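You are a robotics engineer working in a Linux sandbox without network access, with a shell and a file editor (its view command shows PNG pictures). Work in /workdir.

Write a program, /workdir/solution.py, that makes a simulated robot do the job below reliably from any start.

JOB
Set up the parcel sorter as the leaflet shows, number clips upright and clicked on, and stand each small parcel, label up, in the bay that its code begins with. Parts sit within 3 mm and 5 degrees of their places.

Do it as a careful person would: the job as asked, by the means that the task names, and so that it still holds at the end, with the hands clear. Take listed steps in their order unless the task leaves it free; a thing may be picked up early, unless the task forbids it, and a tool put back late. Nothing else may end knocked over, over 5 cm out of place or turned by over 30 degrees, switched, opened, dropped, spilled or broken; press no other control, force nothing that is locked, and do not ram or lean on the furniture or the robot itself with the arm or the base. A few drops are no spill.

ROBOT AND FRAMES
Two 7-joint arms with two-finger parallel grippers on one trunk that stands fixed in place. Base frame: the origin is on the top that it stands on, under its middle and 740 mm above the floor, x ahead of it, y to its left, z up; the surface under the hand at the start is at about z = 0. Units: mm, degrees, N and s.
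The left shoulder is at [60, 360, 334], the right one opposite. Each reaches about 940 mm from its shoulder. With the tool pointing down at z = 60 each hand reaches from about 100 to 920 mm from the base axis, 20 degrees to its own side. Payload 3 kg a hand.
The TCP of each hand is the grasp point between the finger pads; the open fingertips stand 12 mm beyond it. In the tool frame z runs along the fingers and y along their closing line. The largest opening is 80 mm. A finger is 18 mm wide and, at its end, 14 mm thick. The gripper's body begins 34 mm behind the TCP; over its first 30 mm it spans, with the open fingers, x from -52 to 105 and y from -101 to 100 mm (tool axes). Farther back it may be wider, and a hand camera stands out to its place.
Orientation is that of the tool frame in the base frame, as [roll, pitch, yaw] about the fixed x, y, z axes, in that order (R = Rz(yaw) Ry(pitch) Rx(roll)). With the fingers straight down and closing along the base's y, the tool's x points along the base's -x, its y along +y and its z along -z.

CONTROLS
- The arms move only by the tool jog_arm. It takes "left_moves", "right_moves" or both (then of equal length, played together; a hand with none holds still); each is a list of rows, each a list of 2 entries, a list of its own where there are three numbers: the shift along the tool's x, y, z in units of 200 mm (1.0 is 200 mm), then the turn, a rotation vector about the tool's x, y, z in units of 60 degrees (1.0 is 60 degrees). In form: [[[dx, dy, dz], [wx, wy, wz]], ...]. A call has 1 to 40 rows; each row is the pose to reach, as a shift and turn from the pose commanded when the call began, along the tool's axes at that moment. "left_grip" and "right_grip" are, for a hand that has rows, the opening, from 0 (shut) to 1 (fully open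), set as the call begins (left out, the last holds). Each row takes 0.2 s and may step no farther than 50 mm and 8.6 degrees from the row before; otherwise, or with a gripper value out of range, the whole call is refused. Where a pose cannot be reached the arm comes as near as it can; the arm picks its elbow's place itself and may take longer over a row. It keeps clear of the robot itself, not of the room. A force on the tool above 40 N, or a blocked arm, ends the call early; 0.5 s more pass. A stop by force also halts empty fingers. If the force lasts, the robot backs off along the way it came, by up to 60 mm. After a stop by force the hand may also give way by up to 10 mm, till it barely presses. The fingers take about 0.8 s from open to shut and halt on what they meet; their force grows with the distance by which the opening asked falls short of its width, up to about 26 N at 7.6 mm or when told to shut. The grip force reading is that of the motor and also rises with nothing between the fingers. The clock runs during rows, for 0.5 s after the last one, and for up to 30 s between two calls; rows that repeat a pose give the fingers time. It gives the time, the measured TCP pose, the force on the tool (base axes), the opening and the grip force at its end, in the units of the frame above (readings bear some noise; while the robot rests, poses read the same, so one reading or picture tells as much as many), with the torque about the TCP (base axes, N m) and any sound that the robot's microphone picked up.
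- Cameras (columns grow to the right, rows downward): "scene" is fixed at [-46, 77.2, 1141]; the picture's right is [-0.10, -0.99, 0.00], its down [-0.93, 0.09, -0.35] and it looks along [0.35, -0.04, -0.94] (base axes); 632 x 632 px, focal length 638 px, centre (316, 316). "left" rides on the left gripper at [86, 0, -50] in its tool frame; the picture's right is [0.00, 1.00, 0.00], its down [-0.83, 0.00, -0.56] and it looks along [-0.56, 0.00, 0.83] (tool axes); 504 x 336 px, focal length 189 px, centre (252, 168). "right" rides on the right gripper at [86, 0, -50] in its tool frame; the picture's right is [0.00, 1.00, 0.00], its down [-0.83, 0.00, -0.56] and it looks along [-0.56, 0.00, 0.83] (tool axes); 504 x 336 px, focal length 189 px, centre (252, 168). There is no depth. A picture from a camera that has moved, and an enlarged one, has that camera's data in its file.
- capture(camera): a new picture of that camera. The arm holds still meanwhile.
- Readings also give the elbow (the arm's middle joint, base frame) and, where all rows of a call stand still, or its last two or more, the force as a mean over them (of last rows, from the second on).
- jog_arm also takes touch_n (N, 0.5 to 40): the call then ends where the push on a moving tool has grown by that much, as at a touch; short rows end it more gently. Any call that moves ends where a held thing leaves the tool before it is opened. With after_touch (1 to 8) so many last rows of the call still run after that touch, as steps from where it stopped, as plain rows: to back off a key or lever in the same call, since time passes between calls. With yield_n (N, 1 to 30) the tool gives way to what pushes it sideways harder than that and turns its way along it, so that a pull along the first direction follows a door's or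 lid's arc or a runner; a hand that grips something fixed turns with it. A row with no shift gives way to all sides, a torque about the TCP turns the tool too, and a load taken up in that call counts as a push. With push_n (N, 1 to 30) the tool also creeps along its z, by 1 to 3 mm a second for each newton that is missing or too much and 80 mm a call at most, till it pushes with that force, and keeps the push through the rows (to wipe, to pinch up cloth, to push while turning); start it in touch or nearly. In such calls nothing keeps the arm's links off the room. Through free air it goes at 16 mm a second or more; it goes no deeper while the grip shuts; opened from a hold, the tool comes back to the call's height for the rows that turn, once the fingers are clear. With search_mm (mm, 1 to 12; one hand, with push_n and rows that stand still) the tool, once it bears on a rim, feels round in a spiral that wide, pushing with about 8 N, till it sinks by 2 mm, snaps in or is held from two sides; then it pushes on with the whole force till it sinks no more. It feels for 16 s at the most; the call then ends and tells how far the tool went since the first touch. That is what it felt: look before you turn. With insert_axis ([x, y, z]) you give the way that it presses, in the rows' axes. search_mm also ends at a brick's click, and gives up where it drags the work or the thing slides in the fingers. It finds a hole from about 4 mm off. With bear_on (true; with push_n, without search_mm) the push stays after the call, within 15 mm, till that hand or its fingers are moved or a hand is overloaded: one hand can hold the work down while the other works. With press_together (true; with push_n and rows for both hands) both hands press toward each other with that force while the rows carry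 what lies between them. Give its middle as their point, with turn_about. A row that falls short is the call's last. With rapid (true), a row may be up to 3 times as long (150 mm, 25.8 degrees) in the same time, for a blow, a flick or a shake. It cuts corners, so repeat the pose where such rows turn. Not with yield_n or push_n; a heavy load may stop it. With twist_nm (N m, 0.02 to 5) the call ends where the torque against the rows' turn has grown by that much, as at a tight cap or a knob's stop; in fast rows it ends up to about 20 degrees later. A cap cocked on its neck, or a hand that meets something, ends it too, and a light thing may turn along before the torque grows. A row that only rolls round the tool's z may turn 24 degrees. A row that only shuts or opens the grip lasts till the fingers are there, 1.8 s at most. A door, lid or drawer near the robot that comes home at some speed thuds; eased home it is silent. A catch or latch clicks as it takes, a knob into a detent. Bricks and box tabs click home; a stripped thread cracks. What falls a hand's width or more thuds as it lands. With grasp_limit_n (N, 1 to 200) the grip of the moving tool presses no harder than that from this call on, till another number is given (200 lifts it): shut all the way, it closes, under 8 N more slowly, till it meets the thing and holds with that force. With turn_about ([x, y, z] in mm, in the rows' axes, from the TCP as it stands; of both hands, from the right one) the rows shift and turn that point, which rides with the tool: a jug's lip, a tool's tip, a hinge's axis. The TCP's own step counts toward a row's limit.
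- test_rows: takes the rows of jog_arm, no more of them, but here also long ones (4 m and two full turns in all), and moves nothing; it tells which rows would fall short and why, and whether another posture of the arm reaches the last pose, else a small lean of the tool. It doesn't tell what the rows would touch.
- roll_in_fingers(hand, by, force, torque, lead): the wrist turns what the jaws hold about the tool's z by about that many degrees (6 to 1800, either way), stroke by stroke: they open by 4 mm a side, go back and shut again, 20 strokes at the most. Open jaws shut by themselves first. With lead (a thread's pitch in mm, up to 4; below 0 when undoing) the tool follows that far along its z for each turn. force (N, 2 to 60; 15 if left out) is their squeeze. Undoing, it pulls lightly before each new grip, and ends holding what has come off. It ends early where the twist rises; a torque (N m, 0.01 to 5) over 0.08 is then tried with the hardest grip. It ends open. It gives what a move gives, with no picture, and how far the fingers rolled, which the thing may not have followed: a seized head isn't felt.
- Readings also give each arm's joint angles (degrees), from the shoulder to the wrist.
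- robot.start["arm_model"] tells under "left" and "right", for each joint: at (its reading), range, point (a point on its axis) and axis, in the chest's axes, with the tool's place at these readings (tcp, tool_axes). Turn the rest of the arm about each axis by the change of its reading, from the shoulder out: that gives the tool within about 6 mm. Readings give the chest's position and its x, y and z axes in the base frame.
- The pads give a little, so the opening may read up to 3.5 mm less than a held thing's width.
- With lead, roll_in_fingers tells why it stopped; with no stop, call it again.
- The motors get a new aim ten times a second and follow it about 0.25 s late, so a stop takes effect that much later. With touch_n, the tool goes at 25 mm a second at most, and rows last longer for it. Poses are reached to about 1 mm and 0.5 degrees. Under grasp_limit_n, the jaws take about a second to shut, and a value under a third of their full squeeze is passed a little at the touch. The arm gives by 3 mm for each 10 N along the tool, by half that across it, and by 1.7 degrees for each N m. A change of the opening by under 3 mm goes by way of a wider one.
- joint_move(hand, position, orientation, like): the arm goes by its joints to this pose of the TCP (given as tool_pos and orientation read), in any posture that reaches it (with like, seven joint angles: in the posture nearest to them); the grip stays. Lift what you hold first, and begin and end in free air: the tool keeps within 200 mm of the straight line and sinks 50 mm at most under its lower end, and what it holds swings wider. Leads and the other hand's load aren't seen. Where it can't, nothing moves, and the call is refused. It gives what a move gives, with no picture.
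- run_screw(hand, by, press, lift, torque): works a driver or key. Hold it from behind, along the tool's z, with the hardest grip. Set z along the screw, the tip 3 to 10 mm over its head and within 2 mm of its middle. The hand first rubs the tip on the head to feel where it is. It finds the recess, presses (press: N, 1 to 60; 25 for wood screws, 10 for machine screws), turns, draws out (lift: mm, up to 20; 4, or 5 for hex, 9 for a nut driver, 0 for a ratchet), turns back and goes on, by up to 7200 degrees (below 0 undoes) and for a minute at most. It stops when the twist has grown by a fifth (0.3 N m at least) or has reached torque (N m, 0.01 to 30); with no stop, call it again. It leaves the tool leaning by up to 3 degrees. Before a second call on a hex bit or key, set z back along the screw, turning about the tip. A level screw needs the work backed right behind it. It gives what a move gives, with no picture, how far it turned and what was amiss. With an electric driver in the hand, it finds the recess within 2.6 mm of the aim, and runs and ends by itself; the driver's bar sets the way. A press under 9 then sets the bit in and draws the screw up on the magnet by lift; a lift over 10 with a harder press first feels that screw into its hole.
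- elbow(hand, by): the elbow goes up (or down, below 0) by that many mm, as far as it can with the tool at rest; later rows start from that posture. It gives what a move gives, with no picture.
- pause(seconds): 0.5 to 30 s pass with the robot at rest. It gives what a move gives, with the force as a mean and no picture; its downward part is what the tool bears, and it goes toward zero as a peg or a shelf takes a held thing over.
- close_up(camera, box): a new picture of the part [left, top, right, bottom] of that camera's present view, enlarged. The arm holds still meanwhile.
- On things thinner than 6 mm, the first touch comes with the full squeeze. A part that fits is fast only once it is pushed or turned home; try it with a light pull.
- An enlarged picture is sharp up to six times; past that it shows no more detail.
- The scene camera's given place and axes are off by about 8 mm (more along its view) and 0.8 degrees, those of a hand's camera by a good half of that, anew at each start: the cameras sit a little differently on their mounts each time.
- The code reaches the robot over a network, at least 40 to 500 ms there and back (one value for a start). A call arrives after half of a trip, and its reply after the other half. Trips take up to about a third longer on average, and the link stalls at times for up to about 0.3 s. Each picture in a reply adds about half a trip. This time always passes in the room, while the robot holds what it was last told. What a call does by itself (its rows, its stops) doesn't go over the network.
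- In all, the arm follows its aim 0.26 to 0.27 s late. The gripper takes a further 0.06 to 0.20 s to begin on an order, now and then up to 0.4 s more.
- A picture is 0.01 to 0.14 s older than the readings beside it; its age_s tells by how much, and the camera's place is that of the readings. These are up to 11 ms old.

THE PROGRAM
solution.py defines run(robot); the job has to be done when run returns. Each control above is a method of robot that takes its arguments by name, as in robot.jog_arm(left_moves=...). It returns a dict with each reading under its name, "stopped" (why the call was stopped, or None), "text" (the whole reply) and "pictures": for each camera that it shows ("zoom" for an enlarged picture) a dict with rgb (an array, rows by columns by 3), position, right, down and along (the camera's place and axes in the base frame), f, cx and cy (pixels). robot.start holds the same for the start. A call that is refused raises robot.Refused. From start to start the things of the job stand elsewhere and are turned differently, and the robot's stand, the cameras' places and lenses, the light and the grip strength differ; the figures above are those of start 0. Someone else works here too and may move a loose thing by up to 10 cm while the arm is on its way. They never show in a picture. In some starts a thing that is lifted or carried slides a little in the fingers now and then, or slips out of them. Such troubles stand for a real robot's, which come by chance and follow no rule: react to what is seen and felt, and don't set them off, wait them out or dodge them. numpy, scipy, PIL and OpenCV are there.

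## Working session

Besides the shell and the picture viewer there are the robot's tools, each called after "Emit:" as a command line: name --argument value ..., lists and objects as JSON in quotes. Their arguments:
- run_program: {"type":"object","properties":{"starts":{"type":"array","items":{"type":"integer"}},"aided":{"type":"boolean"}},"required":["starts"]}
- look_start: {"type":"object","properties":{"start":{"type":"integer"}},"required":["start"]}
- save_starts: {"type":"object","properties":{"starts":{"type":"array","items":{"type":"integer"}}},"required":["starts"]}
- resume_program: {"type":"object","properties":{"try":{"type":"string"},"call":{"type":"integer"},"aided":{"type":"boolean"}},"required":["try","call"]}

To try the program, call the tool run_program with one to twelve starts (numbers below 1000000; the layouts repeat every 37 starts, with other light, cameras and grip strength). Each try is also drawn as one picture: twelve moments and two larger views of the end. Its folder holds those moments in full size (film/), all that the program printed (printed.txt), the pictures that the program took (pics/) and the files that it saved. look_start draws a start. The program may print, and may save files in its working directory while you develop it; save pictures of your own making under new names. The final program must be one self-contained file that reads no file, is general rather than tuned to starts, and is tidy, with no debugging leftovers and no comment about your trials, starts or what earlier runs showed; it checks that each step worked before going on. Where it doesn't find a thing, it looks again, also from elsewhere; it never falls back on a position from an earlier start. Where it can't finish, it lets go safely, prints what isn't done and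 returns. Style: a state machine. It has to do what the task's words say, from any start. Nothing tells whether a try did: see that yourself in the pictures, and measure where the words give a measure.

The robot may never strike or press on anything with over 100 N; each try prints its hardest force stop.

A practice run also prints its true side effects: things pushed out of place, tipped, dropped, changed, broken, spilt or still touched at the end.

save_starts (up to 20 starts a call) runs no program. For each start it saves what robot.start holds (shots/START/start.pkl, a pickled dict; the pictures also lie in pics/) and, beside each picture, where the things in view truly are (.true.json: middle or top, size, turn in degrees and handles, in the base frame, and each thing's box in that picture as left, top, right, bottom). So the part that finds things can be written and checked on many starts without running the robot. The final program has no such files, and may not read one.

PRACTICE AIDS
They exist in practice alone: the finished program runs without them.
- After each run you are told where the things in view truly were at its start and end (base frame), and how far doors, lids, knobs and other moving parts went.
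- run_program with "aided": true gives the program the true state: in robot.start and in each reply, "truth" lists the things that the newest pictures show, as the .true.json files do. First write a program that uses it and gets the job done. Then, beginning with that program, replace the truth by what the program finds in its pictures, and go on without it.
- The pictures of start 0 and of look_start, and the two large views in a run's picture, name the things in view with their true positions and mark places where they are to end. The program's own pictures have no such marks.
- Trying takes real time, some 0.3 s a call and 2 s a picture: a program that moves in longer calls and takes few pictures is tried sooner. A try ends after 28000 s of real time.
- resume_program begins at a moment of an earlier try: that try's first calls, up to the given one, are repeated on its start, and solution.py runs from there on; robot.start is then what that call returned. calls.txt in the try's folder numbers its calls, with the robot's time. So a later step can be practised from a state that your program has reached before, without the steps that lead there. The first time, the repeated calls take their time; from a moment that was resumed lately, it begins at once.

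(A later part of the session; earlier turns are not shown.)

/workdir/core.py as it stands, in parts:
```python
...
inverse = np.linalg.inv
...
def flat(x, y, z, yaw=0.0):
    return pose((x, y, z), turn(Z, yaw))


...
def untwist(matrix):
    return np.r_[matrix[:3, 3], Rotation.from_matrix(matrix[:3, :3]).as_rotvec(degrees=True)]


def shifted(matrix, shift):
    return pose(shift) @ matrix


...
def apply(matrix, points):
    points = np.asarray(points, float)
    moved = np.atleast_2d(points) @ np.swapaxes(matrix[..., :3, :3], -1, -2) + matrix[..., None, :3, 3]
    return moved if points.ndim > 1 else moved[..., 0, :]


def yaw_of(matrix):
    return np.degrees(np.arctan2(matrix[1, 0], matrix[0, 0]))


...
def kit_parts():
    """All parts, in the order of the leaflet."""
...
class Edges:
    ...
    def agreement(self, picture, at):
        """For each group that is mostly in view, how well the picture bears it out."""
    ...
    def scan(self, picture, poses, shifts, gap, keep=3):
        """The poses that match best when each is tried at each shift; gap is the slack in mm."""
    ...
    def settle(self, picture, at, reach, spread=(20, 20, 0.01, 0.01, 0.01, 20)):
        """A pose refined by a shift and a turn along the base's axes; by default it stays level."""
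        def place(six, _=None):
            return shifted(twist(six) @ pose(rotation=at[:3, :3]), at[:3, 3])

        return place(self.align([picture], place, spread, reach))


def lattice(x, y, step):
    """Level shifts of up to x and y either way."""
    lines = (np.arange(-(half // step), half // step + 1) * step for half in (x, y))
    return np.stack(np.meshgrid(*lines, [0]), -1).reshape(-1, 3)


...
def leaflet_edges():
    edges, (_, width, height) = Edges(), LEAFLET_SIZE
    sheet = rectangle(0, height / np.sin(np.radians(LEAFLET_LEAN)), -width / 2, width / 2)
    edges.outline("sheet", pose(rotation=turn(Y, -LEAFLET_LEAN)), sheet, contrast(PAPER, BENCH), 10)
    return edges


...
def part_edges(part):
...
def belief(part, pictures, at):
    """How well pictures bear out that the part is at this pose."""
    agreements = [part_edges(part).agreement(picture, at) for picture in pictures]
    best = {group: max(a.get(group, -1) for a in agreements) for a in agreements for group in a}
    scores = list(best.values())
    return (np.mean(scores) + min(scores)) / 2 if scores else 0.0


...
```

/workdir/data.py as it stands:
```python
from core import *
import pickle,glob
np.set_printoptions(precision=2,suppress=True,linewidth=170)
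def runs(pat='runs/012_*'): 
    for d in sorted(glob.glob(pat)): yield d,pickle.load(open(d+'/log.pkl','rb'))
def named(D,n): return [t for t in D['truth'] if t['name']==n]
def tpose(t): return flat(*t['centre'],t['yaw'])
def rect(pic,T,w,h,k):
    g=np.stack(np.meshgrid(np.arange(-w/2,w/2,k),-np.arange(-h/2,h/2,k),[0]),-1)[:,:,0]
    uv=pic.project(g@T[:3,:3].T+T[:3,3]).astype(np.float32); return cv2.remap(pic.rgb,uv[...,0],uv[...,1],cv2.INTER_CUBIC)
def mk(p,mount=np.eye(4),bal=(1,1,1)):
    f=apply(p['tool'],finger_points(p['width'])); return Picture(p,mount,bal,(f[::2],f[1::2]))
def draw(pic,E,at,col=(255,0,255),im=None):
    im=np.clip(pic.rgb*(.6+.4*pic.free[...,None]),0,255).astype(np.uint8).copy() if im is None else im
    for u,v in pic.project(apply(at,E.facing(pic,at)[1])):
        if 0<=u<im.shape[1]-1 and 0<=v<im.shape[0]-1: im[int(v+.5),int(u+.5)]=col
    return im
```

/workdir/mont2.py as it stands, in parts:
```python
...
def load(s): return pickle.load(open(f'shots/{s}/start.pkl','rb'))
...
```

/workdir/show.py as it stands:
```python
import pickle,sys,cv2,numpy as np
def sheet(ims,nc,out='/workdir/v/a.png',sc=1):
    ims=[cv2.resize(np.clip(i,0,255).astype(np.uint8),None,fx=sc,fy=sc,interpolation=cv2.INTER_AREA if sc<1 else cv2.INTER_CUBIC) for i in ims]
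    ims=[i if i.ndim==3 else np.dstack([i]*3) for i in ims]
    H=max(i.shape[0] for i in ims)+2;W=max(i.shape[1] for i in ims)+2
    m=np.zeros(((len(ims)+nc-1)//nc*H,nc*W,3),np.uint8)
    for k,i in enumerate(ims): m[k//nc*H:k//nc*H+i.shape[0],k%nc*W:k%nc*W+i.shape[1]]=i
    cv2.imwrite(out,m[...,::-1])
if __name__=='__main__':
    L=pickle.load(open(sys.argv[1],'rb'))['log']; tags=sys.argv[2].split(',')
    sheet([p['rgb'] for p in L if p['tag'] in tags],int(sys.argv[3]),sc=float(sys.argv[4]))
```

View /workdir/v/a.png

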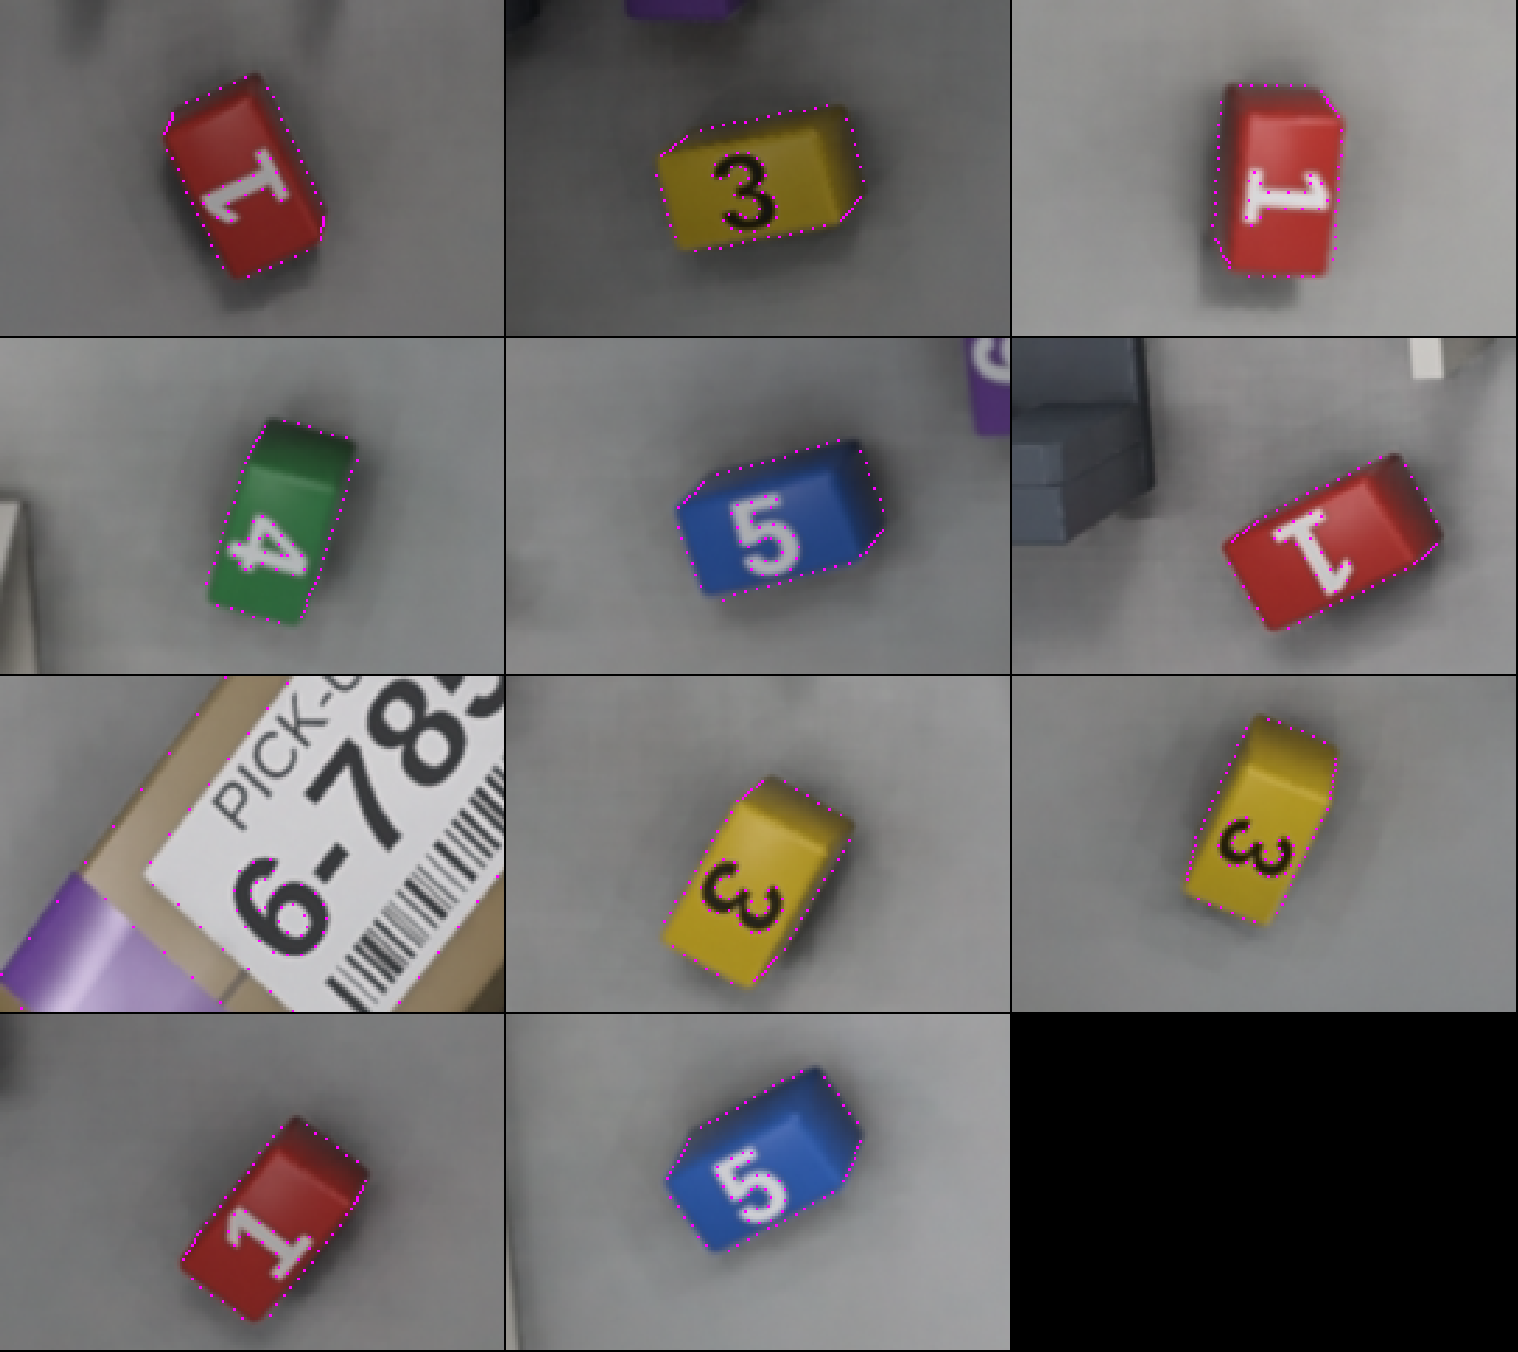

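```bash
cd /workdir && cat > t.py <<'EOF'
from data import *
from show import sheet
import time
out=pickle.load(open('mounts.pkl','rb'))
parts={(p.kind,p.number):p for p in kit_parts()}
ims=[]; E=leaflet_edges()
for d,D in runs():
    P=lambda tag:[mk(q,out[d][q['hand']],out[d][q['hand']+'b']) for q in D['log'] if q['tag']==tag]
    p=P('zone')[1]; T=D['tray']
    c=E.scan(p,[T@flat(205,0,0,a) for a in range(-12,13,2)],lattice(40,100,4),3.5,3)
    c=[E.settle(p,a,6) for a in c]; s=[E.agreement(p,a).get('sheet',0) for a in c]; a=c[np.argmax(s)]
    print(d[-3:],'leaflet',apply(a,(96.5,0,0))[:2],round(yaw_of(a)-90,1),np.array(s))
    ims.append(draw(p,E,a))
    p=P('rack')[0]; part=parts['short divider',1]; F=part_edges(part); r=[]
    for t in named(D,'short divider'):
        a=F.settle(p,shifted(tpose(t),(1.5,-1.5,0)),4); r+=[*untwist(inverse(tpose(t))@a)[[0,1,5]],belief(part,[p],a)]
    p=P('long')[0]; part=parts['long divider',0]; F=part_edges(part); t=named(D,'long divider')[0]
    a=F.settle(p,shifted(tpose(t),(1.5,-1.5,0)),4); r+=[*untwist(inverse(tpose(t))@a)[[0,1,5]],belief(part,[p],a)]
    print('    ',np.array(r))
sheet(ims,3)
EOF
python t.py
```

```text
111 leaflet [640.02  79.53] -89.2 [0.91 0.7  0.91]
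     [-0.23  0.5  -0.13  1.   -0.19  0.43  0.07  1.   -0.23  0.46  0.05  0.99 -0.22  0.47 -0.01  0.99 -0.59 -0.36 -0.    0.99]
112 leaflet [633.61  82.54] -92.9 [0.62 0.88 0.88]
     [ 0.17  0.72  0.02  0.99  0.1   0.78  0.04  0.99  0.08  0.85  0.07  0.98  0.07  0.95  0.03  0.98 -0.52 -0.4  -0.01  0.99]
113 leaflet [635.92 -49.65] -90.0 [0.85 0.53 0.85]
     [-0.37 -0.02  0.08  0.99 -0.32 -0.04  0.12  0.99 -0.27 -0.    0.12  0.99 -0.2   0.07  0.09  0.97 -0.17 -0.6   0.13  0.99]
114 leaflet [620.67 114.29] -83.9 [0.95 0.56 0.48]
     [ 0.4   0.52 -0.08  0.99  0.23  0.53 -0.04  0.99  0.15  0.57 -0.02  0.98  0.08  0.6  -0.04  0.97 -0.26 -0.11 -0.06  0.97]
115 leaflet [595.26  64.26] -93.2 [0.88 0.71 0.85]
     [-0.01  0.61  0.02  0.99  0.02  0.44  0.01  0.99 -0.01  0.5   0.02  0.99 -0.    0.57 -0.    0.97 -0.03 -0.45 -0.01  0.99]
116 leaflet [ 610.34 -369.17] -95.1 [0.91 0.62 0.91]
     [-0.13  0.35 -0.    0.99 -0.23  0.28  0.    0.99 -0.27  0.34  0.01  0.99 -0.37  0.44 -0.03  0.98 -0.1  -0.4  -0.01  0.99]
117 leaflet [609.31  78.31] -86.3 [0.93 0.75 0.59]
     [ 0.19  0.98 -0.08  1.    0.07  0.79  0.03  0.99  0.09  0.83  0.04  0.99  0.08  0.91  0.03  0.98 -0.68 -0.37 -0.04  1.  ]
118 leaflet [635.65  54.13] -90.1 [0.68 0.87 0.6 ]
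     [ 0.19  0.31 -0.08  1.    0.23  0.19 -0.    0.99  0.11  0.27  0.01  0.99  0.07  0.35  0.03  0.99 -0.42 -0.44 -0.04  1.  ]
119 leaflet [610.61  57.68] -85.5 [0.95 0.75 0.64]
     [ 0.    1.04  0.09  0.98  0.01  0.86  0.08  0.99 -0.12  0.87  0.07  0.98 -0.08  0.94  0.05  0.98 -1.   -0.35  0.03  0.96]
120 leaflet [633.34 154.74] -90.0 [0.94 0.59 0.61]
     [-0.48  0.71  0.    0.99 -0.58  0.55  0.06  0.99 -0.52  0.56  0.04  0.99 -0.59  0.6   0.02  0.98 -0.35 -0.74 -0.01  0.99]
121 leaflet [620.74  86.35] -95.7 [0.96 0.66 0.96]
     [-0.07  0.72 -0.01  0.99 -0.19  0.64  0.03  0.99 -0.18  0.66  0.04  0.99 -0.17  0.69  0.01  0.98 -0.57 -0.45  0.02  0.97]
122 leaflet [611.64  35.85] -89.2 [0.91 0.91 0.59]
     [-0.75  0.25 -0.01  0.99 -0.67  0.22  0.05  1.   -0.75  0.29  0.04  0.99 -0.72  0.38  0.02  0.98 -0.07 -1.    0.04  0.98]
```

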